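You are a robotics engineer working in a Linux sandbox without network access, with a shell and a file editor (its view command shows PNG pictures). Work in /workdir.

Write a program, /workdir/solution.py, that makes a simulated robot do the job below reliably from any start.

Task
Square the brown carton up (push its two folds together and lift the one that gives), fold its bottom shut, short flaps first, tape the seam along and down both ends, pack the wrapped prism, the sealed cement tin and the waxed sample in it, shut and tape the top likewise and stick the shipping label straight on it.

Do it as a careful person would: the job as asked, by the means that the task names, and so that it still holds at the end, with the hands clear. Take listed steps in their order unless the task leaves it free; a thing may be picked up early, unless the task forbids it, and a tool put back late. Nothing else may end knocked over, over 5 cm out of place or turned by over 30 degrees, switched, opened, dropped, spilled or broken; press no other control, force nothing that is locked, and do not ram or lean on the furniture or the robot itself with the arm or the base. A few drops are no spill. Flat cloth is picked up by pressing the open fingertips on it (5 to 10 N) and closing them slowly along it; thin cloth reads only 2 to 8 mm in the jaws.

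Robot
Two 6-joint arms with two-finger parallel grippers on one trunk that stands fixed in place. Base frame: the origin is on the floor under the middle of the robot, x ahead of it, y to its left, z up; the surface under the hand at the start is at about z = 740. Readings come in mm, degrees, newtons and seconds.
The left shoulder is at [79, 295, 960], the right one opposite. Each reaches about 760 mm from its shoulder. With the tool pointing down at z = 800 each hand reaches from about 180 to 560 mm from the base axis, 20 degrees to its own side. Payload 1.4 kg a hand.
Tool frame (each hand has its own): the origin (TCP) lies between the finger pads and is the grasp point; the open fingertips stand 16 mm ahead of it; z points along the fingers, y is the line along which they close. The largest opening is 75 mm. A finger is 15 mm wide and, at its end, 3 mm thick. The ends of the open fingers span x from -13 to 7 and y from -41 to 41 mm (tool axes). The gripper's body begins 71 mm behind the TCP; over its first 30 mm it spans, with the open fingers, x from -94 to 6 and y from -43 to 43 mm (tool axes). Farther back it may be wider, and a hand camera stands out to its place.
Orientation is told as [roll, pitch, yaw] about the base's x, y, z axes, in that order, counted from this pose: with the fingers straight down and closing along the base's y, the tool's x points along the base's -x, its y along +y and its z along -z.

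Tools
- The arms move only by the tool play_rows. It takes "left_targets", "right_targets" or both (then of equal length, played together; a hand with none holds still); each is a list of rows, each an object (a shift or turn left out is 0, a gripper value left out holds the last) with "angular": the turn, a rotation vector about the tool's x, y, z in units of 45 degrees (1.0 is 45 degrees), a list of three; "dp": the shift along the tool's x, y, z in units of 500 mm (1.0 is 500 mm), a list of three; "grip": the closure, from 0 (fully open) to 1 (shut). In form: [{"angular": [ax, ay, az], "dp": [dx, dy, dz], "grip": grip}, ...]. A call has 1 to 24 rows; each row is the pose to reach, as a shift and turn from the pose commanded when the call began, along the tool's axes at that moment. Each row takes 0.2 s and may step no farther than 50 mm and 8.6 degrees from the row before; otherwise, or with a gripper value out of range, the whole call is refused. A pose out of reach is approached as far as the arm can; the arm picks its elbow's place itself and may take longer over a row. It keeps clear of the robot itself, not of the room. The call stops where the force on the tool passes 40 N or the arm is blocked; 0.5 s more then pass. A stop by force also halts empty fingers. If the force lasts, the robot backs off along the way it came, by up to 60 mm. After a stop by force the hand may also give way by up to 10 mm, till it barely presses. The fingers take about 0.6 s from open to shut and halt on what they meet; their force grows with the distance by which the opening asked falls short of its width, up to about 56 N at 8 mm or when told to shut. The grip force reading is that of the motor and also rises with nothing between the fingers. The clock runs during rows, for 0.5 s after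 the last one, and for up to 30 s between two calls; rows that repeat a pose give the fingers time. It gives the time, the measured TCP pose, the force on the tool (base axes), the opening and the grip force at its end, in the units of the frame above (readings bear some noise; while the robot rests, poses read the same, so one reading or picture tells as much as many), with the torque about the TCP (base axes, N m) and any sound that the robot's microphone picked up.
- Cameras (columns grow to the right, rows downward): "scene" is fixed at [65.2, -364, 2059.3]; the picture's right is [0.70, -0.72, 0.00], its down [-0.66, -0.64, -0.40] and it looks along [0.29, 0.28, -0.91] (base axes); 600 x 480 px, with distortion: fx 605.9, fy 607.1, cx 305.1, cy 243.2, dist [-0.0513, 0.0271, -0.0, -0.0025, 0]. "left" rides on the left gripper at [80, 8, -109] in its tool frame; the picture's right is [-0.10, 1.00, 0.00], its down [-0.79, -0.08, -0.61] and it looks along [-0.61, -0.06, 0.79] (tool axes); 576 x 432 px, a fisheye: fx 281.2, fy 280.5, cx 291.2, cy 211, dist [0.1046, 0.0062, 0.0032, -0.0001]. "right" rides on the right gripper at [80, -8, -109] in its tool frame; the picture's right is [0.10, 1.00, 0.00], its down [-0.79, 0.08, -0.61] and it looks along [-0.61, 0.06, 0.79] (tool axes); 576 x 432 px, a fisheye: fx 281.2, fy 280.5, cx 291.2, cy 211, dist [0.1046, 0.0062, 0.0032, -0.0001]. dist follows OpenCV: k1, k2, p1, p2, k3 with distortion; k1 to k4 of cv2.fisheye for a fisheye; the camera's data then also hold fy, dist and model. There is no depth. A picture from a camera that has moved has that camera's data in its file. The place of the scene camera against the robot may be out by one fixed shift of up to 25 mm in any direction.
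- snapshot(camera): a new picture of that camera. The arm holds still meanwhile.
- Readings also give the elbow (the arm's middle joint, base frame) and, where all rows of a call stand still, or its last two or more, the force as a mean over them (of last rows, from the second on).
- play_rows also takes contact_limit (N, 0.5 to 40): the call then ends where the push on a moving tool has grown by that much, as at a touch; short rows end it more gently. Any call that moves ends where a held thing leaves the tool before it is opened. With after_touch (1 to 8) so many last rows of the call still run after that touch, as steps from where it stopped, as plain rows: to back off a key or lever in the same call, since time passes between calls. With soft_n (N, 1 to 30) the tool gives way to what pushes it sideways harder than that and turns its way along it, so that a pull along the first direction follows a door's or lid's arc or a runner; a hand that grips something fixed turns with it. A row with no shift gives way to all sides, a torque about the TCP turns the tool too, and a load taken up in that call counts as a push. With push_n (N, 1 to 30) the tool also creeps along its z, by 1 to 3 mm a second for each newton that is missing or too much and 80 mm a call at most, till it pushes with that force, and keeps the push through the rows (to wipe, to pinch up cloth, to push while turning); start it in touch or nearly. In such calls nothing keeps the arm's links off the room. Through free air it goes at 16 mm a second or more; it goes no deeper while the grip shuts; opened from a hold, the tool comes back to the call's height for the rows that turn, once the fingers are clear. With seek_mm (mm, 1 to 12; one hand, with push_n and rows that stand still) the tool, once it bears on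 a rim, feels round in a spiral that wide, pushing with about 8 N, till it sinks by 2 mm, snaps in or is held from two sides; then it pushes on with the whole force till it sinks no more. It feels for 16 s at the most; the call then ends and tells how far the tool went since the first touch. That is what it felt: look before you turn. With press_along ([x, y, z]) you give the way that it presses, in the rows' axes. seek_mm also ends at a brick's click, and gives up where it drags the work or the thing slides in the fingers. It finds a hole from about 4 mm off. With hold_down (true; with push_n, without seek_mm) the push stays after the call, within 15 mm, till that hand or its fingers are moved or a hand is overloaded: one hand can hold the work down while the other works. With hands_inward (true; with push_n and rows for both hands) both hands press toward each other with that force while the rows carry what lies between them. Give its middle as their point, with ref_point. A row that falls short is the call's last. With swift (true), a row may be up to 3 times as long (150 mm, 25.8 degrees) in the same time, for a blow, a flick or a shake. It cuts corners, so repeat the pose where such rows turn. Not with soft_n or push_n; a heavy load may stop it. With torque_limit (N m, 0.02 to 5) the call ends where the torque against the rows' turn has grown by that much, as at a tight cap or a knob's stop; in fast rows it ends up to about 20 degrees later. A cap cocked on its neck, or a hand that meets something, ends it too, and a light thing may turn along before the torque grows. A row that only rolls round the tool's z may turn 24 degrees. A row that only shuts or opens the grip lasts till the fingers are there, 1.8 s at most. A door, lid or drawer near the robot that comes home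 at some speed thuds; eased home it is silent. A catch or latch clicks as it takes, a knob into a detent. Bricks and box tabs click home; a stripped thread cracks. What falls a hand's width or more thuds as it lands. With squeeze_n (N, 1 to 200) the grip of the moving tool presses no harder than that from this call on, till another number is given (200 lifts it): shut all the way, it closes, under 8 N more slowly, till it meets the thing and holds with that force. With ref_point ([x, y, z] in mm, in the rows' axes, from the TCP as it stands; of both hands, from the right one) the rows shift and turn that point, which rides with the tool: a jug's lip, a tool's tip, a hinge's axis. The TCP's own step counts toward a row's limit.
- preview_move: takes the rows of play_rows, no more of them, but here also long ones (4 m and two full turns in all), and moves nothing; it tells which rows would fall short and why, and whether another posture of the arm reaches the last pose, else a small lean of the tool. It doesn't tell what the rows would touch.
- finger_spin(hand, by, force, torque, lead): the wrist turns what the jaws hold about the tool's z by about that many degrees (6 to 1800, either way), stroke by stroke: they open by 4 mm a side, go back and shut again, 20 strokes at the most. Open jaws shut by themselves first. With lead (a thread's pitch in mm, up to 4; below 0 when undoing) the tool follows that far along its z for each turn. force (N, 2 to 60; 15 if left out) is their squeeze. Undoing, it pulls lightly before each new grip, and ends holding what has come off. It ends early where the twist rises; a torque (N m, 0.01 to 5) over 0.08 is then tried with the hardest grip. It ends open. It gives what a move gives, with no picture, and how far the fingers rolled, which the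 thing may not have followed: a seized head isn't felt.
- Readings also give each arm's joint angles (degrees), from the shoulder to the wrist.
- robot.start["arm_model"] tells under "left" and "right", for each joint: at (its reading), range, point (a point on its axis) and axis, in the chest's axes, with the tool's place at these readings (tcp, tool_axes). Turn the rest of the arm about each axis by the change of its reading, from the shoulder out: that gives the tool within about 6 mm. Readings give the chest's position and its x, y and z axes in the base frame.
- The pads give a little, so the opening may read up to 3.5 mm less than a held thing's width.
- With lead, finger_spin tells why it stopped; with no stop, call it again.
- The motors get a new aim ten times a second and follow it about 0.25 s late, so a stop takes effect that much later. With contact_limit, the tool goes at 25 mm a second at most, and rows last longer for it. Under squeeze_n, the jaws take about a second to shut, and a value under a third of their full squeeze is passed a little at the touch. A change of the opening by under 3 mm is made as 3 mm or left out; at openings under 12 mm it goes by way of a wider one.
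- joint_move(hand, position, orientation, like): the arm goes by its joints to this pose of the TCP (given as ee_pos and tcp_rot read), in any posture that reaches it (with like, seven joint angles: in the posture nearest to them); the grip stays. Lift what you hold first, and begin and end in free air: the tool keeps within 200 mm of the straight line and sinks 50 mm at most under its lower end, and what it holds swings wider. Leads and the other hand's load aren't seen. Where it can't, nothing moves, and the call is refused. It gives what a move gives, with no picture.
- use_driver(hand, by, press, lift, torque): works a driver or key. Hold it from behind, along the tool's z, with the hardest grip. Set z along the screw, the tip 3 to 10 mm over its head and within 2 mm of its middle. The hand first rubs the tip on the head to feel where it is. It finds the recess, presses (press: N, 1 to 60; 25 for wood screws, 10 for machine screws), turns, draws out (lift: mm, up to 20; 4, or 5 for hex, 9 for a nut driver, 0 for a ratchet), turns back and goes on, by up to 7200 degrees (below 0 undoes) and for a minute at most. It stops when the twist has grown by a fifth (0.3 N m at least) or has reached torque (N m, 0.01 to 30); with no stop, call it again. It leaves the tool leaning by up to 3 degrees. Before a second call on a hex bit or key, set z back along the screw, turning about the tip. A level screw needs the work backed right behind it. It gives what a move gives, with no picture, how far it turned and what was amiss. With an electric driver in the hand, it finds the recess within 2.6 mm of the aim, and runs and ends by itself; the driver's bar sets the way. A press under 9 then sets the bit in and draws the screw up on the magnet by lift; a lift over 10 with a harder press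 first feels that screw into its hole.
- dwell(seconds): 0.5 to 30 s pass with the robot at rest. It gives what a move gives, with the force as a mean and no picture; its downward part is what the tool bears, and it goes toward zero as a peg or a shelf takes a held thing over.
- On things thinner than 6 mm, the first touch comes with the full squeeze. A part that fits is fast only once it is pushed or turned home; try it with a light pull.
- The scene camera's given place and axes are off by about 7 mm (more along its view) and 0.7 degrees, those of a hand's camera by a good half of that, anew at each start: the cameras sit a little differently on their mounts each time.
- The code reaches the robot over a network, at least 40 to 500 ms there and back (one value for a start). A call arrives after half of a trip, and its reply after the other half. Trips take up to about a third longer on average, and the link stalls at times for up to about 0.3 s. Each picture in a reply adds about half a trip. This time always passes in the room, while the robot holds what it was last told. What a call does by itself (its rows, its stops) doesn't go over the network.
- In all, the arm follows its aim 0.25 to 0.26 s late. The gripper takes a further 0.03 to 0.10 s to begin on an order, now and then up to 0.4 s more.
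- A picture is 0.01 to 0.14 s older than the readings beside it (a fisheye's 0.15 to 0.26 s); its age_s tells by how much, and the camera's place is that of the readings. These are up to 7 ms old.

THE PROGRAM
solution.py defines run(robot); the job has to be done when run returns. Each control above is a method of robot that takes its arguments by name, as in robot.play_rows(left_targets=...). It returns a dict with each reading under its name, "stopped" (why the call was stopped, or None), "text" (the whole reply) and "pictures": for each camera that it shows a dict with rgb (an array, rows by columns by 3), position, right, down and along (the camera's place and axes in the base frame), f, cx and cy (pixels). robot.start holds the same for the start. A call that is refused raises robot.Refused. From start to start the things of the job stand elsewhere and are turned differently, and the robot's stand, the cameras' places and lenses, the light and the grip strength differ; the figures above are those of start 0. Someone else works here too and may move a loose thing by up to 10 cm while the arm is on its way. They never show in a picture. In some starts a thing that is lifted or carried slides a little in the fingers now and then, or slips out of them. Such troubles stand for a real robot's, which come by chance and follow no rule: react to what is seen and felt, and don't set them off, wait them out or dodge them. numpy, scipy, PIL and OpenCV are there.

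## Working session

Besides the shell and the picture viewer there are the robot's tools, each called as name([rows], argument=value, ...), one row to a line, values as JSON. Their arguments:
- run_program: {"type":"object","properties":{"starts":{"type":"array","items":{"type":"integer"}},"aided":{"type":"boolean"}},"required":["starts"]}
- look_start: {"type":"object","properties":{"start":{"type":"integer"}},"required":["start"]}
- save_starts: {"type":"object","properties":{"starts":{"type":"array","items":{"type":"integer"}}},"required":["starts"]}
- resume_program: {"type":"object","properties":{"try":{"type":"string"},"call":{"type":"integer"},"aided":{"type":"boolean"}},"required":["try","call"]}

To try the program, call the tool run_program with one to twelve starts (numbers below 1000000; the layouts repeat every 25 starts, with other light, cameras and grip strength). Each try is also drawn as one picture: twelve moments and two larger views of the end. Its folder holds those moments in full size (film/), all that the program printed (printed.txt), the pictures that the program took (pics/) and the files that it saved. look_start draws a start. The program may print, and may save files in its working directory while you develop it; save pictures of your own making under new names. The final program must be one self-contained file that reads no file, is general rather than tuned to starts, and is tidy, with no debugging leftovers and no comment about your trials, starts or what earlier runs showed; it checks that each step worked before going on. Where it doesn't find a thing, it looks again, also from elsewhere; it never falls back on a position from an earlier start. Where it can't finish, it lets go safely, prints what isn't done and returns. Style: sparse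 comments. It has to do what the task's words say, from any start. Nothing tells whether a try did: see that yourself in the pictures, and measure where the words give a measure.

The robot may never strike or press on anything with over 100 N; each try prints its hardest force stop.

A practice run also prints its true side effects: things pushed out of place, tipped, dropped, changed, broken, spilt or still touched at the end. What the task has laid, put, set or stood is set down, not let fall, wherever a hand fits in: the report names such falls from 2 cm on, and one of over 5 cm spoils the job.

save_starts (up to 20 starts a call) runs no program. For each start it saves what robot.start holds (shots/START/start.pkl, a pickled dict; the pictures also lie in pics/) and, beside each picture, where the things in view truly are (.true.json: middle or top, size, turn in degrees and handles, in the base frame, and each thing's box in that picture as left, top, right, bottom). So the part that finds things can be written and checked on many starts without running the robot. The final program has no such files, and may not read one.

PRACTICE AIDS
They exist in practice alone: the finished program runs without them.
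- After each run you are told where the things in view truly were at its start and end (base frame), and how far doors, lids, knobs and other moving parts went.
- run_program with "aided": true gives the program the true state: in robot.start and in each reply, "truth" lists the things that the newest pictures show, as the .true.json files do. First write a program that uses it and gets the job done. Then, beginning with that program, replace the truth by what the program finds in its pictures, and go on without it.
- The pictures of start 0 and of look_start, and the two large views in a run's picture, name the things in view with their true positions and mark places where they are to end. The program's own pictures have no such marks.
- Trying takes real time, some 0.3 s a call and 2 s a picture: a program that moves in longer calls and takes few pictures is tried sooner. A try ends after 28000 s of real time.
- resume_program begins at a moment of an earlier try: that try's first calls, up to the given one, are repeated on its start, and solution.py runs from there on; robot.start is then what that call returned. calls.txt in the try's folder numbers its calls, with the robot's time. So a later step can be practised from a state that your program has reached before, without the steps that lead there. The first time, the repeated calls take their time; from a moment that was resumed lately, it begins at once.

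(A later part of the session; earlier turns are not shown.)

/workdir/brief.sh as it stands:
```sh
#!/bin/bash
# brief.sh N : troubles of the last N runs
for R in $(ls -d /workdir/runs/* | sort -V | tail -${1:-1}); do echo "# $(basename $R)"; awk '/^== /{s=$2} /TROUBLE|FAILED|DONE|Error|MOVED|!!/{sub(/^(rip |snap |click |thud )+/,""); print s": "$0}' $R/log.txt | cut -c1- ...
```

run_program(starts=[7,8,11,15], aided=true)

```text
start 7: the program ran to its end; ended at 1331 s after 678 calls; force stops 0; side effects: none; picture: runs/109_start7/film.png
truly, at the start (base frame, mm): brown carton middle [396.0, -43.0, 742.0], turned -73.0 degrees; wrapped prism middle [316.0, 188.0, 760.0], turned -83.0 degrees; brown carton inside top [353.0, -57.0, 818.0], turned -73.0 degrees; sealed cement tin middle [451.0, 141.0, 760.0], turned -149.0 degrees; waxed sample middle [404.0, 287.0, 760.0], turned 32.0 degrees; shipping label middle [584.0, 165.0, 815.0], turned -100.0 degrees; brown carton left bottom flap middle [304.0, -35.0, 748.0], turned to 0.0 degrees (shut 90.0, open 0.0); brown carton front bottom flap middle [311.0, -70.0, 742.0], turned to 0.0 degrees (shut 90.0, open 0.0); brown carton left wall middle [385.0, -10.0, 748.0], turned to 2.0 degrees (shut 90.0, open 0.0); brown carton back bottom flap middle [355.0, -213.0, 751.0], turned to 0.0 degrees (shut 90.0, open 0.0); brown carton left top flap middle [466.0, 15.0, 748.0], turned to 0.0 degrees (shut 90.0, open 0.0); brown carton front top flap middle [480.0, -17.0, 742.0], turned to 0.0 degrees (shut 90.0, open 0.0); brown carton back wall middle [440.0, -187.0, 751.0], turned to 178.0 degrees (shut 90.0, open 0.0); brown carton back top flap middle [525.0, -160.0, 751.0], turned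 to 0.0 degrees (shut 90.0, open 0.0); label feeder middle [610.0, 161.0, 777.0], turned -100.0 degrees
truly, at the end (base frame, mm): brown carton middle [426.0, -230.0, 792.0], turned 122.0 degrees; shipping label middle [513.0, -165.0, 845.0], turned -146.0 degrees; brown carton front top flap middle [458.0, -209.0, 843.0], turned to 90.2 degrees (shut 90.0, open 0.0); red tape gun middle [492.0, -506.0, 769.0], turned 13.0 degrees; brown carton left top flap middle [530.0, -251.0, 839.0], turned to 90.0 degrees (shut 90.0, open 0.0); brown carton left wall middle [550.0, -283.0, 792.0], turned to 89.6 degrees (shut 90.0, open 0.0); brown carton right top flap middle [451.0, -126.0, 839.0], turned to 90.0 degrees (shut 90.0, open 0.0); brown carton back top flap middle [523.0, -167.0, 843.0], turned to 90.3 degrees (shut 90.0, open 0.0); brown carton right wall middle [431.0, -94.0, 792.0], turned to 89.6 degrees (shut 90.0, open 0.0); brown carton back wall middle [555.0, -147.0, 792.0], turned to 90.4 degrees (shut 90.0, open 0.0)
truly, parts that move: brown carton left bottom flap turns from 90 (shut) to 0 (open) degrees: 0 at the start, 0 to 140.7 on the way, 89.7 at the end; brown carton front bottom flap turns from 90 (shut) to 0 (open) degrees: 0 at the start, 0 to 90.3 on the way, 90 at the end; brown carton left wall turns from 90 (shut) to 0 (open) degrees: 2 at the start, 2 to 135 on the way, 89.6 at the end; brown carton back bottom flap turns from 90 (shut) to 0 (open) degrees: 0 at the start, -1.8 to 90.3 on the way, 90 at the end; brown carton left top flap turns from 90 (shut) to 0 (open) degrees: 0 at the start, -3.3 to 121.7 on the way, 90 at the end; brown carton front top flap turns from 90 (shut) to 0 (open) degrees: 0 at the start, -1.5 to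 90.3 on the way, 90.2 at the end; brown carton back wall turns from 90 (shut) to 0 (open) degrees: 178 at the start, 45 to 178 on the way, 90.4 at the end; brown carton back top flap turns from 90 (shut) to 0 (open) degrees: 0 at the start, 0 to 90.3 on the way, 90.3 at the end
setback: the tape does not reach down an end
setback: the label is not in the jaws
setback: the label is not in the jaws
setback: the label is not straight on the lid
setback: the label is not straight on the lid
setback: the label is not straight on the lid
setback: the label is not straight on the lid

start 8: the program ran to its end; ended at 1460 s after 686 calls; force stops 0; side effects: none; picture: runs/109_start8/film.png
truly, at the start (base frame, mm): brown carton middle [571.0, -241.0, 742.0], turned -110.0 degrees; wrapped prism middle [539.0, -24.0, 760.0], turned 177.0 degrees; brown carton inside top [529.0, -226.0, 818.0], turned -110.0 degrees; sealed cement tin middle [448.0, -105.0, 760.0], turned -118.0 degrees; waxed sample middle [560.0, 124.0, 760.0], turned -130.0 degrees; shipping label middle [740.0, -37.0, 815.0], turned -92.0 degrees; brown carton front bottom flap middle [487.0, -211.0, 742.0], turned to 0.0 degrees (shut 90.0, open 0.0); brown carton left bottom flap middle [503.0, -179.0, 748.0], turned to 0.0 degrees (shut 90.0, open 0.0); brown carton back bottom flap middle [437.0, -352.0, 751.0], turned to 0.0 degrees (shut 90.0, open 0.0); brown carton right bottom flap middle [429.0, -387.0, 744.0], turned to -0.0 degrees (shut 90.0, open 0.0); brown carton left wall middle [583.0, -208.0, 748.0], turned to 2.0 degrees (shut 90.0, open 0.0); brown carton back wall middle [521.0, -382.0, 751.0], turned to 178.0 degrees (shut 90.0, open 0.0); brown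 carton left top flap middle [663.0, -236.0, 748.0], turned to 0.0 degrees (shut 90.0, open 0.0); brown carton front top flap middle [655.0, -271.0, 742.0], turned to 0.0 degrees (shut 90.0, open 0.0); brown carton back top flap middle [604.0, -412.0, 751.0], turned to 0.0 degrees (shut 90.0, open 0.0)
truly, at the end (base frame, mm): brown carton middle [466.0, -242.0, 792.0], turned 121.0 degrees; shipping label middle [558.0, -191.0, 845.0], turned -147.0 degrees; brown carton front top flap middle [499.0, -223.0, 843.0], turned to 90.2 degrees (shut 90.0, open 0.0); brown carton left top flap middle [570.0, -265.0, 839.0], turned to 90.0 degrees (shut 90.0, open 0.0); red tape gun middle [489.0, -614.0, 769.0], turned 2.0 degrees; brown carton left wall middle [590.0, -298.0, 792.0], turned to 89.6 degrees (shut 90.0, open 0.0); brown carton right top flap middle [494.0, -139.0, 839.0], turned to 90.0 degrees (shut 90.0, open 0.0); brown carton back top flap middle [565.0, -182.0, 843.0], turned to 90.3 degrees (shut 90.0, open 0.0); brown carton right wall middle [474.0, -107.0, 792.0], turned to 89.6 degrees (shut 90.0, open 0.0)
truly, parts that move: brown carton front bottom flap turns from 90 (shut) to 0 (open) degrees: 0 at the start, -0.1 to 90.3 on the way, 90 at the end; brown carton left bottom flap turns from 90 (shut) to 0 (open) degrees: 0 at the start, 0 to 132.9 on the way, 89.7 at the end; brown carton back bottom flap turns from 90 (shut) to 0 (open) degrees: 0 at the start, -2.9 to 90.3 on the way, 90 at the end; brown carton right bottom flap turns from 90 (shut) to 0 (open) degrees: -0 at the start, -0 to 135.7 on the way, 89.7 at the end; brown carton left wall turns from 90 (shut) to 0 (open) degrees: 2 at the start, 2 to 135 on the way, 89.6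 at the end; brown carton back wall turns from 90 (shut) to 0 (open) degrees: 178 at the start, 45 to 178 on the way, 90.4 at the end; brown carton left top flap turns from 90 (shut) to 0 (open) degrees: 0 at the start, -0.2 to 123.3 on the way, 90 at the end; brown carton front top flap turns from 90 (shut) to 0 (open) degrees: 0 at the start, -1.1 to 90.3 on the way, 90.2 at the end
setback: the wrapped prism is not in the jaws
setback: the tape does not reach down an end

start 11: the program ran to its end; ended at 459 s after 249 calls; force stops 0; side effects: none; picture: runs/109_start11/film.png
truly, at the start (base frame, mm): wrapped prism middle [563.0, 95.0, 760.0], turned 86.0 degrees; brown carton inside top [517.0, -262.0, 818.0], turned -115.0 degrees; sealed cement tin middle [538.0, -50.0, 760.0], turned 150.0 degrees; waxed sample middle [637.0, -95.0, 760.0], turned 3.0 degrees; shipping label middle [718.0, -1.0, 815.0], turned -102.0 degrees; brown carton front bottom flap middle [477.0, -243.0, 742.0], turned to 0.0 degrees (shut 90.0, open 0.0); brown carton left bottom flap middle [496.0, -213.0, 748.0], turned to 0.0 degrees (shut 90.0, open 0.0); brown carton back bottom flap middle [414.0, -379.0, 751.0], turned to 0.0 degrees (shut 90.0, open 0.0); brown carton right bottom flap middle [402.0, -413.0, 744.0], turned to -0.0 degrees (shut 90.0, open 0.0); brown carton left wall middle [572.0, -249.0, 748.0], turned to 2.0 degrees (shut 90.0, open 0.0); brown carton back wall middle [494.0, -417.0, 751.0], turned to 178.0 degrees (shut 90.0, open 0.0); brown carton left top flap middle [649.0, -285.0, 748.0], turned to 0.0 degrees (shut 90.0, open 0.0); brown carton front top flap middle [638.0, -319.0, 742.0], turned to 0.0 degrees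 (shut 90.0, open 0.0); brown carton back top flap middle [574.0, -455.0, 751.0], turned to 0.0 degrees (shut 90.0, open 0.0)
truly, at the end (base frame, mm): wrapped prism middle [524.0, 138.0, 760.0], turned 50.0 degrees; brown carton inside top [326.0, 425.0, 78.0], turned 93.0 degrees; sealed cement tin middle [550.0, 279.0, 760.0], turned 155.0 degrees; waxed sample middle [713.0, -159.0, 760.0], turned 3.0 degrees; shipping label middle [718.0, -1.0, 815.0], turned -102.0 degrees; red tape gun middle [495.0, -660.0, 769.0], turned 3.0 degrees
truly, parts that move: brown carton front bottom flap turns from 90 (shut) to 0 (open) degrees: 0 at the start, -0.1 to 0.1 on the way, 0.1 at the end; brown carton left bottom flap turns from 90 (shut) to 0 (open) degrees: 0 at the start, 0 to 0.5 on the way, 0.4 at the end; brown carton back bottom flap turns from 90 (shut) to 0 (open) degrees: 0 at the start, 0 to 0 on the way, 0 at the end; brown carton right bottom flap turns from 90 (shut) to 0 (open) degrees: -0 at the start, -0 to -0 on the way, -0 at the end; brown carton left wall turns from 90 (shut) to 0 (open) degrees: 2 at the start, 2 to 95.5 on the way, 87.7 at the end; brown carton back wall turns from 90 (shut) to 0 (open) degrees: 178 at the start, 84.5 to 178 on the way, 92.3 at the end; brown carton left top flap turns from 90 (shut) to 0 (open) degrees: 0 at the start, 0 to 1.7 on the way, 1.4 at the end; brown carton front top flap turns from 90 (shut) to 0 (open) degrees: 0 at the start, 0 to 0.1 on the way, 0.1 at the end
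setback: the waxed sample is not in the jaws
setback: the carton is not to be found
setback: the carton is not to be found
setback: the carton is not to be found
setback: the carton is not to be found
setback: the carton is not to be found

start 15: the program ran to its end; ended at 1705 s after 714 calls; force stops 0; side effects: none; picture: runs/109_start15/film.png
truly, at the start (base frame, mm): brown carton middle [432.0, -194.0, 742.0], turned -75.0 degrees; wrapped prism middle [331.0, 197.0, 760.0], turned 120.0 degrees; brown carton inside top [389.0, -206.0, 818.0], turned -75.0 degrees; sealed cement tin middle [382.0, 8.0, 760.0], turned 112.0 degrees; waxed sample middle [512.0, 106.0, 760.0], turned -141.0 degrees; shipping label middle [601.0, 127.0, 815.0], turned -90.0 degrees; brown carton left bottom flap middle [341.0, -182.0, 748.0], turned to 0.0 degrees (shut 90.0, open 0.0); brown carton front bottom flap middle [346.0, -217.0, 742.0], turned to 0.0 degrees (shut 90.0, open 0.0); brown carton left wall middle [422.0, -160.0, 748.0], turned to 2.0 degrees (shut 90.0, open 0.0); brown carton left top flap middle [504.0, -138.0, 748.0], turned to 0.0 degrees (shut 90.0, open 0.0); brown carton front top flap middle [517.0, -171.0, 742.0], turned to 0.0 degrees (shut 90.0, open 0.0); brown carton back bottom flap middle [385.0, -362.0, 751.0], turned to 0.0 degrees (shut 90.0, open 0.0); brown carton back wall middle [471.0, -339.0, 751.0], turned to 178.0 degrees (shut 90.0, open 0.0); brown carton right bottom flap middle [398.0, -395.0, 744.0], turned to -0.0 degrees (shut 90.0, open 0.0); brown carton right wall middle [480.0, -373.0, 744.0], turned to 2.0 degrees (shut 90.0, open 0.0); brown carton back top flap middle [557.0, -315.0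, 751.0], turned to 0.0 degrees (shut 90.0, open 0.0)
truly, at the end (base frame, mm): brown carton middle [479.0, -227.0, 792.0], turned 131.0 degrees; shipping label middle [517.0, -192.0, 845.0], turned -136.0 degrees; brown carton front top flap middle [508.0, -202.0, 843.0], turned to 90.3 degrees (shut 90.0, open 0.0); red tape gun middle [569.0, -492.0, 769.0], turned 13.0 degrees; brown carton left top flap middle [585.0, -231.0, 839.0], turned to 90.0 degrees (shut 90.0, open 0.0); brown carton left wall middle [611.0, -259.0, 792.0], turned to 89.4 degrees (shut 90.0, open 0.0); brown carton back top flap middle [565.0, -150.0, 843.0], turned to 90.2 degrees (shut 90.0, open 0.0)
truly, parts that move: brown carton left bottom flap turns from 90 (shut) to 0 (open) degrees: 0 at the start, 0 to 138.8 on the way, 89.7 at the end; brown carton front bottom flap turns from 90 (shut) to 0 (open) degrees: 0 at the start, -4.4 to 90.3 on the way, 90 at the end; brown carton left wall turns from 90 (shut) to 0 (open) degrees: 2 at the start, 2 to 135 on the way, 89.4 at the end; brown carton left top flap turns from 90 (shut) to 0 (open) degrees: 0 at the start, 0 to 120.7 on the way, 90 at the end; brown carton front top flap turns from 90 (shut) to 0 (open) degrees: 0 at the start, -1.4 to 90.3 on the way, 90.3 at the end; brown carton back bottom flap turns from 90 (shut) to 0 (open) degrees: 0 at the start, -4.2 to 90.3 on the way, 90 at the end; brown carton back wall turns from 90 (shut) to 0 (open) degrees: 178 at the start, 45 to 178 on the way, 90.6 at the end; brown carton right bottom flap turns from 90 (shut) to 0 (open) degrees: -0 at the start, -0.1 to 138.6 on the way, 89.7 at the end
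setback: the flap is not in the jaws
setback: the flap is not in the jaws
setback: the flap is not in the jaws
setback: the flap is not in the jaws
setback: found elsewhere than expected: waxed sample
setback: found elsewhere than expected: waxed sample
```

```bash
cd /workdir && N=8 W=140 ./brief.sh 4; grep -h -E "TAIL|  label" runs/109*/log.txt | cut -c1-90
```

```text
# 109_start7
5: TROUBLE 266 the tape does not reach down an end ['tape2', 'tape']
14: TROUBLE 577 the label is not in the jaws ['label', 'take_label']
14: TROUBLE 592 the label is not in the jaws ['label', 'take_label']
14: !! 594 ["left hand out of reach, approached as far as the arm can: row 1 (row 1: the arm can't take that pose from this posture; short b
14: !! 597 ['left hand out of reach, approached as far as the arm can: row 21 (row 21: joint 4 at its end (1 is at the shoulder); short by 6
14:     MOVED 644 label feeder 0.69 (582 162 -102) err -239 -232 -30 44
14: TROUBLE 644 the label is not straight on the lid ['label']
14: !! 645 ['left hand out of reach, approached as far as the arm can: row 1 (row 1: joint 4 at its end (1 is at the shoulder); short by 18.
# 109_start8
2: TROUBLE 46 the wrapped prism is not in the jaws ['square', 'position', 'make_room', 'shift_item', 'take']
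5: TROUBLE 295 the tape does not reach down an end ['tape2', 'tape']
14: DONE #686 t1459
# 109_start11
2: TROUBLE 59 the waxed sample is not in the jaws ['square', 'position', 'make_room', 'shift_item', 'take']
2: TROUBLE 143 the carton is not to be found ['square', 'review', 'find_carton']
2: TROUBLE 168 the carton is not to be found ['survey', 'find_carton']
2: TROUBLE 193 the carton is not to be found ['survey', 'find_carton']
2: TROUBLE 218 the carton is not to be found ['survey', 'find_carton']
2: TROUBLE 245 the carton is not to be found ['survey', 'find_carton']
2: FAILED squaring the carton
# 109_start15
3: TROUBLE 150 the flap is not in the jaws ['fold_short', 'position', 'move', 'take_flap']
3: TROUBLE 170 the flap is not in the jaws ['fold_short', 'position', 'move', 'take_flap']
3: TROUBLE 189 the flap is not in the jaws ['fold_short', 'position', 'move', 'take_flap']
3: TROUBLE 239 the flap is not in the jaws ['fold_short', 'position', 'move', 'take_flap']
3:     MOVED 264 waxed sample 0.63 (618 -460 -90) err 377 767 0 0
3: TROUBLE 264 found elsewhere than expected: waxed sample ['fold_short', 'position', 'move', 'take_flap', 'watch']
6:     MOVED 436 waxed sample 0.59 (525 -361 -90) err 387 631 0 0
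6: TROUBLE 436 found elsewhere than expected: waxed sample ['tip_over', 'move', 'watch']
TAIL 60.0
TAIL 60.0
   label 0.8 2 -26 52 2 true -1 -25 53 -88
TAIL 60.0
TAIL 60.0
TAIL 60.0
   label 0.77 -7 43 52 0 true -8 32 53 -88
   label 0.77 -7 43 52 0 true -8 32 53 -88
   label 0.77 -7 43 52 0 true -8 32 53 -88
   label 0.79 -7 43 52 0 true -8 32 53 -88
TAIL 40.0
TAIL 40.0
TAIL 60.0
   label 0.94 2 28 52 2 true 4 28 53 -88
```

```bash
cd /workdir && ls && wc -l src/* && cat mk.sh brief.sh && ls runs | tail -12
```

```text
__pycache__
brief.sh
crop.py
dev.py
dry.py
dryall.sh
ed.py
exp
lay
mk.sh
mont.py
old
pics
py.sh
runs
shots
show.sh
solution.py
src
start0
v
zoom.py
   195 src/10_geom.py
    68 src/20_cam.py
    77 src/30_space.py
   392 src/40_rig.py
    87 src/45_choice.py
   194 src/48_things.py
   242 src/50_sight.py
    98 src/52_calib.py
   175 src/55_cell.py
   322 src/57_move.py
   158 src/60_square.py
   185 src/65_fold.py
   197 src/70_tape.py
    98 src/72_pack.py
   127 src/74_label.py
    63 src/80_job.py
  2678 total
#!/bin/bash
# mk.sh LAST_STEP [markK.pkl [experiment.py]] -> solution.py (dev build)
cd /workdir
cat src/[1-8]*.py exp/common.py exp/lib.py > solution.py; echo "LAST=${1:-99}" >> solution.py
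[ -n "$2" ] && python3 -c "import base64,zlib;print('SAVED='+repr(base64.b64encode(zlib.compress(open('$2','rb').read()))))" >> solution.py
[ -n "$3" ] && cat $3 >> solution.py; python3 -m py_compile solution.py
#!/bin/bash
# brief.sh N : troubles of the last N runs
for R in $(ls -d /workdir/runs/* | sort -V | tail -${1:-1}); do echo "# $(basename $R)"; awk '/^== /{s=$2} /TROUBLE|FAILED|DONE|Error|MOVED|!!/{sub(/^(rip |snap |click |thud )+/,""); print s": "$0}' $R/log.txt | cut -c1-${W:-170} | head -${N:-12}; done
107_start10
107_start16
107_start2
107_start20
108_start0
108_start1
108_start5
108_start6
109_start11
109_start15
109_start7
109_start8
```

```bash
cd /workdir && cat src/10_geom.py src/20_cam.py src/30_space.py
```

```text
import functools
import heapq
import itertools
import math
import re

import cv2
import numpy as np
from scipy.spatial.distance import cdist
from scipy.spatial.transform import Rotation

HANDS = ("left", "right")
SIDE = {"left": -1.0, "right": 1.0}
TABLE = 740.0
UP = np.array([0.0, 0.0, 1.0])
DOWN_AXES = np.diag([-1.0, 1.0, -1.0])
LEVEL_AXES = np.array([[0.0, 0, 1], [0, 1, 0], [-1, 0, 0]])
JOINT_LOW = np.array([-148.0, -88, 15, -88, 2, -118])
JOINT_HIGH = np.array([173.0, 118, 175, 88, 178, 118])
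UPPER_ARM, FOREARM, FORE_BEND = 264.0, math.hypot(245, 60), math.degrees(math.atan2(60, 245))
WRIST_LINK = 74.0
TCP_FROM_WRIST = np.array([44.0, 0.0, 166.3])


def vec(*a):
    return np.array(a, float)


def unit(v):
    v = np.asarray(v, float)
    return v / np.linalg.norm(v)


def norm(v):
    return float(np.linalg.norm(v))


def limited(v, most):
    return v * min(1, most / (norm(v) + 1e-9))


def sind(a):
    return math.sin(math.radians(a))


def cosd(a):
    return math.cos(math.radians(a))


def atan2d(y, x):
    return math.degrees(math.atan2(y, x))


def wrap(a, period=360.0):
    return (a + period / 2) % period - period / 2


def rx(a):
    c, s = cosd(a), sind(a)
    return np.array([[1, 0, 0], [0, c, -s], [0, s, c]])


def ry(a):
    c, s = cosd(a), sind(a)
    return np.array([[c, 0, s], [0, 1, 0], [-s, 0, c]])


def rz(a):
    c, s = cosd(a), sind(a)
    return np.array([[c, -s, 0], [s, c, 0], [0, 0, 1]])


def rotvec(r):
    return cv2.Rodrigues(np.radians(np.asarray(r, float)))[0]


def rotlog(R):
    return Rotation.from_matrix(R).as_rotvec(degrees=True)


def pose(p=(0, 0, 0), R=None):
    T = np.eye(4)
    T[:3, 3] = p
    if R is not None:
        T[:3, :3] = R
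    return T


def inv(T):
    return pose(-T[:3, :3].T @ T[:3, 3], T[:3, :3].T)


def apply(T, pts):
    return np.asarray(pts, float) @ T[:3, :3].T + T[:3, 3]


def shifted(T, d):
    return pose(T[:3, 3] + d, T[:3, :3])


def turned(T, R, about):
    about = np.asarray(about, float)
    return pose(about + R @ (T[:3, 3] - about), R @ T[:3, :3])


def axes(z, x=None, y=None):
    """Rotation whose z is given and whose x (or y) lies nearest to the given one."""
    z = unit(z)
    if x is None:
        x = np.cross(y, z)
    x = unit(np.asarray(x, float) - z * np.dot(x, z))
    return np.column_stack([x, np.cross(z, x), z])


def place(point, R, at=(0, 0, 0)):
    """Pose with axes R that brings its own point `at` to `point`."""
    return pose(np.asarray(point, float) - R @ np.asarray(at, float), R)


def blend(A, B, t):
    R = A[:3, :3] @ rotvec(t * rotlog(A[:3, :3].T @ B[:3, :3]))
    return pose(A[:3, 3] + t * (B[:3, 3] - A[:3, 3]), R)


def gap(A, B):
    return norm(A[:3, 3] - B[:3, 3]), norm(rotlog(A[:3, :3].T @ B[:3, :3]))


def arm_base(hand):
    return vec(60, -300 * SIDE[hand], 960)


def arm_chain(hand, q):
    """Shoulder, elbow, wrist pitch point, wrist centre and the TCP's pose."""
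    s = SIDE[hand]
    Y = rz(s * q[0])
    shoulder = arm_base(hand) + Y @ vec(20, 0, 0)
    elbow = shoulder + Y @ ry(q[1]) @ vec(0, 0, UPPER_ARM)
    pitch = elbow + Y @ ry(q[1] + q[2] - 90) @ vec(245, 0, 60)
    P = Y @ ry(q[1] + q[2] + q[3] - 90)
    wrist = pitch + P[:, 0] * WRIST_LINK
    R = P @ rz(-s * (q[4] - 90)) @ rx(s * q[5]) @ LEVEL_AXES
    return shoulder, elbow, pitch, wrist, pose(wrist + R @ TCP_FROM_WRIST, R)


def fk(hand, q):
    return arm_chain(hand, q)[4]


def ik(hand, T):
    """Joint angles for a pose, and the degrees to spare at the nearest limit (below 0: out of reach)."""
    s = SIDE[hand]
    R = T[:3, :3]
    w = T[:3, 3] - R @ TCP_FROM_WRIST - arm_base(hand)
    yaw = atan2d(w[1], w[0])
    M = rz(-yaw) @ R @ LEVEL_AXES.T
    swing = math.degrees(math.asin(max(-1.0, min(1.0, M[1, 0]))))
    pitch = wrap(atan2d(-M[2, 0], M[0, 0]) - 45) + 45
    roll = atan2d(-M[1, 2], M[1, 1])
    r = math.hypot(w[0], w[1]) - 20 - WRIST_LINK * cosd(pitch)
    z = w[2] + WRIST_LINK * sind(pitch)
    d = math.hypot(r, z)
    c = (d * d - UPPER_ARM ** 2 - FOREARM ** 2) / (2 * UPPER_ARM * FOREARM)
    bend = math.degrees(math.acos(max(-1.0, min(1.0, c))))
    lean = atan2d(r, z) - atan2d(FOREARM * sind(bend), UPPER_ARM + FOREARM * cosd(bend))
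    elbow = bend + FORE_BEND
    q = vec(s * yaw, lean, elbow, pitch + 90 - lean - elbow, 90 - s * swing, s * roll)
    spare = min((q - JOINT_LOW).min(), (JOINT_HIGH - q).min())
    if c > 1:
        spare = min(spare, UPPER_ARM + FOREARM - d - 1)
    return q, spare


def read_pose(reply, hand):
    r = reply[hand + "_tcp_rot"]
    return pose(reply[hand + "_ee_pos"], rz(r[2]) @ ry(r[1]) @ rx(r[0]) @ DOWN_AXES)


def read_joints(reply, hand):
    return np.delete(np.array(reply[hand + "_joint angles"], float), 2)


def told_angles(R):
    return Rotation.from_matrix(R @ DOWN_AXES).as_euler("xyz", degrees=True)


def jacobian(hand, q):
    """Motion of the TCP (m, rad) for a radian of each joint."""
    shoulder, elbow, pitch, wrist, T = arm_chain(hand, q)
    s = SIDE[hand]
    across = rz(s * q[0])[:, 1]
    over = np.cross(wrist - pitch, across) / WRIST_LINK
    points = np.array([arm_base(hand), shoulder, elbow, pitch, wrist, wrist])
    turns = np.array([s * UP, across, across, across, -s * over, s * T[:3, 2]])
    return np.vstack([np.cross(turns, T[:3, 3] - points).T / 1000, turns.T])


class View:
    """One picture with its camera."""

    def __init__(self, pic):
        self.rgb = np.ascontiguousarray(pic["rgb"])
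        R = np.column_stack([pic["right"], pic["down"], pic["along"]])
        self.told = pose(pic["position"], Rotation.from_matrix(R).as_matrix())
        self.T = self.told.copy()
        self.f = vec(pic["f"], pic.get("fy", pic["f"]))
        self.c = vec(pic["cx"], pic["cy"])
        self.k = np.zeros(5)
        self.k[:len(pic.get("dist", []))] = pic.get("dist", [])
        self.fisheye = pic.get("model") == "fisheye"
        self.h, self.w = self.rgb.shape[:2]
        self.shares = {}

    def project(self, pts, T=None):
        T = self.T if T is None else T
        p = (np.asarray(pts, float) - T[:3, 3]) @ T[:3, :3]
        x, y, z = p[..., 0], p[..., 1], p[..., 2]
        k = self.k
        if self.fisheye:
            r = np.hypot(x, y) + 1e-9
            t = np.arctan2(r, z)
            t2 = t * t
            s = t * (1 + t2 * (k[0] + t2 * (k[1] + t2 * (k[2] + t2 * k[3])))) / r
            return np.stack([x * s, y * s], -1) * self.f + self.c
        z = np.maximum(z, 1.0)
        x, y = x / z, y / z
        r2 = np.minimum(x * x + y * y, 2.0)
        s = 1 + r2 * (k[0] + r2 * (k[1] + r2 * k[4]))
        u = x * s + 2 * k[2] * x * y + k[3] * (r2 + 2 * x * x)
        v = y * s + k[2] * (r2 + 2 * y * y) + 2 * k[3] * x * y
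        return np.stack([u, v], -1) * self.f + self.c

    def rays(self, px):
        d = ((np.asarray(px, float) - self.c) / self.f).reshape(-1, 1, 2)
        if self.fisheye:
            d = d[:, 0]
            r = np.hypot(d[:, 0], d[:, 1]) + 1e-9
            t, k = r.copy(), self.k
            for _ in range(12):
                t2 = t * t
                t = 0.5 * t + 0.5 * r / (1 + t2 * (k[0] + t2 * (k[1] + t2 * (k[2] + t2 * k[3]))))
            v = np.column_stack([d * (np.sin(t) / r)[:, None], np.cos(t)])
        else:
            v = np.column_stack([cv2.undistortPoints(d, np.eye(3), self.k)[:, 0], np.ones(len(d))])
            v /= np.linalg.norm(v, axis=1)[:, None]
        return (v @ self.T[:3, :3].T).reshape(np.shape(px)[:-1] + (3,))

    def hide(self, balls):
        """Notes which pixels are clear of the balls and of the picture's rim."""
        to = balls[:, :3] - self.T[:3, 3]
        far = np.linalg.norm(to, axis=1)
        keep = far > balls[:, 3] + 25
        rays = self.rays(np.dstack(np.meshgrid(np.arange(1.5, self.w, 4), np.arange(1.5, self.h, 4))))
        radius = balls[keep, 3] + np.minimum(0.02 * far[keep], 12)
        free = (rays @ to[keep].T < np.sqrt(far[keep] ** 2 - radius ** 2)).all(-1)
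        self.clear = np.pad(cv2.resize(free.astype(np.float32), (self.w, self.h))[2:-2, 2:-2], 2)

    def sample(self, px, image=None):
        px = np.asarray(px, np.float32)
        flat = px.reshape(-1, px.shape[-2], 2)
        image = self.rgb if image is None else image
        out = cv2.remap(image, flat, None, cv2.INTER_LINEAR)
        return out.reshape(px.shape[:-1] + image.shape[2:])


# Finger cross-sections in tool axes: z, x from, x to, thickness.
FINGER = [(16, -11, 5, 3), (6, -14, 7, 5), (-6, -19, 7, 7), (-20, -28, 7, 12), (-35, -43, 7, 19),
          (-45, -58, 8, 31), (-55, -80, 8, 32), (-66, -80, 8, 32)]
SHUT_FINGERS = np.array([(max(x, -14), side * thick, z) for a, b in zip(FINGER[:5], FINGER[1:]) for z, *ends, thick in np.linspace(a, b, 8)
                         for x in ends for side in (-1, 1)])
TIP = vec(-3, 0, 16)
CAMERA_AT = {h: vec(80, -8 * SIDE[h], -109) for h in HANDS}


@functools.lru_cache(maxsize=None)
def hand_balls(hand, opening):
    """Balls (x, y, z, radius) that cover a gripper, in tool axes."""
    balls = []
    for z, x0, x1, thick in FINGER:
        for side in (-1, 1):
            for x in np.linspace(x0, x1, 2 + int((x1 - x0) / 25)):
                balls.append((x, side * opening / 2, z, 0))
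                balls.append((x, side * (opening / 2 + thick * (1 if x > -50 else 0.5)), z, 0))
    balls += [(x, y, -76, 7) for x in (-87, -65, -44, -22, -1) for y in (-38, -13, 13, 38)]
    balls += [(-80, y, -95, 13) for y in (-12, 12)]
    balls += [(-44, 0, z, 30) for z in (-105, -125, -145, -166, -180)]
    balls += [(x, CAMERA_AT[hand][1], -127, 7) for x in (-5, 15, 35, 55)]
    balls.append((*(CAMERA_AT[hand] + vec(5, 0, -13)), 16))
    return np.array(balls, float)


def arm_balls(hand, q):
    """Balls that cover the wrist and the links, in the base frame."""
    shoulder, elbow, pitch, wrist, _ = arm_chain(hand, q)
    across = rz(SIDE[hand] * q[0])[:, 1]
    ahead = (wrist - pitch) / WRIST_LINK
    over = np.cross(ahead, across)
    balls = [(*(wrist + over * 45), 34), (*(wrist + over * 65), 32), (*(wrist + over * 45 - ahead * 35), 34)]
    balls += [(*(pitch + across * s), 36) for s in (-14, 14)]
    crook = elbow + rotvec(across * (q[1] + q[2] - 90)) @ UP * 60
    balls += [(*(crook + (pitch - crook) * t), 34) for t in np.linspace(0, 0.86, 7)]
    balls += [(*(elbow + (pitch - elbow) * t), 64 - 22 * t) for t in (0, 0.25, 0.5, 0.75)]
    balls += [(*(shoulder + (elbow - shoulder) * t), 46) for t in (0.5, 0.75)]
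    return np.array(balls)


class Box:
    def __init__(self, T, low, high):
        low, high = np.asarray(low, float), np.asarray(high, float)
        self.R, self.mid, self.half = T[:3, :3], apply(T, (low + high) / 2), np.abs(high - low) / 2

    def distance(self, pts):
        d = np.abs((pts - self.mid) @ self.R) - self.half
        return np.linalg.norm(np.maximum(d, 0), axis=-1) + np.minimum(d.max(-1), 0)


class Drum:
    def __init__(self, xy, radius, top):
        self.xy, self.radius, self.top = np.asarray(xy, float), radius, top

    def distance(self, pts):
        a = np.linalg.norm(pts[..., :2] - self.xy, axis=-1) - self.radius
        b = pts[..., 2] - self.top
        return np.hypot(np.maximum(a, 0), np.maximum(b, 0)) + np.minimum(np.maximum(a, b), 0)


class Balls:
    def __init__(self, balls):
        self.balls = balls

    def distance(self, pts):
        return (cdist(pts, self.balls[:, :3]) - self.balls[:, 3]).min(-1)


def moved(T, balls):
    return np.column_stack([apply(T, balls[:, :3]), balls[:, 3]])


def room(balls, things):
    return min([float((t.distance(balls[:, :3]) - balls[:, 3]).min()) for t in things] + [999.0])
```

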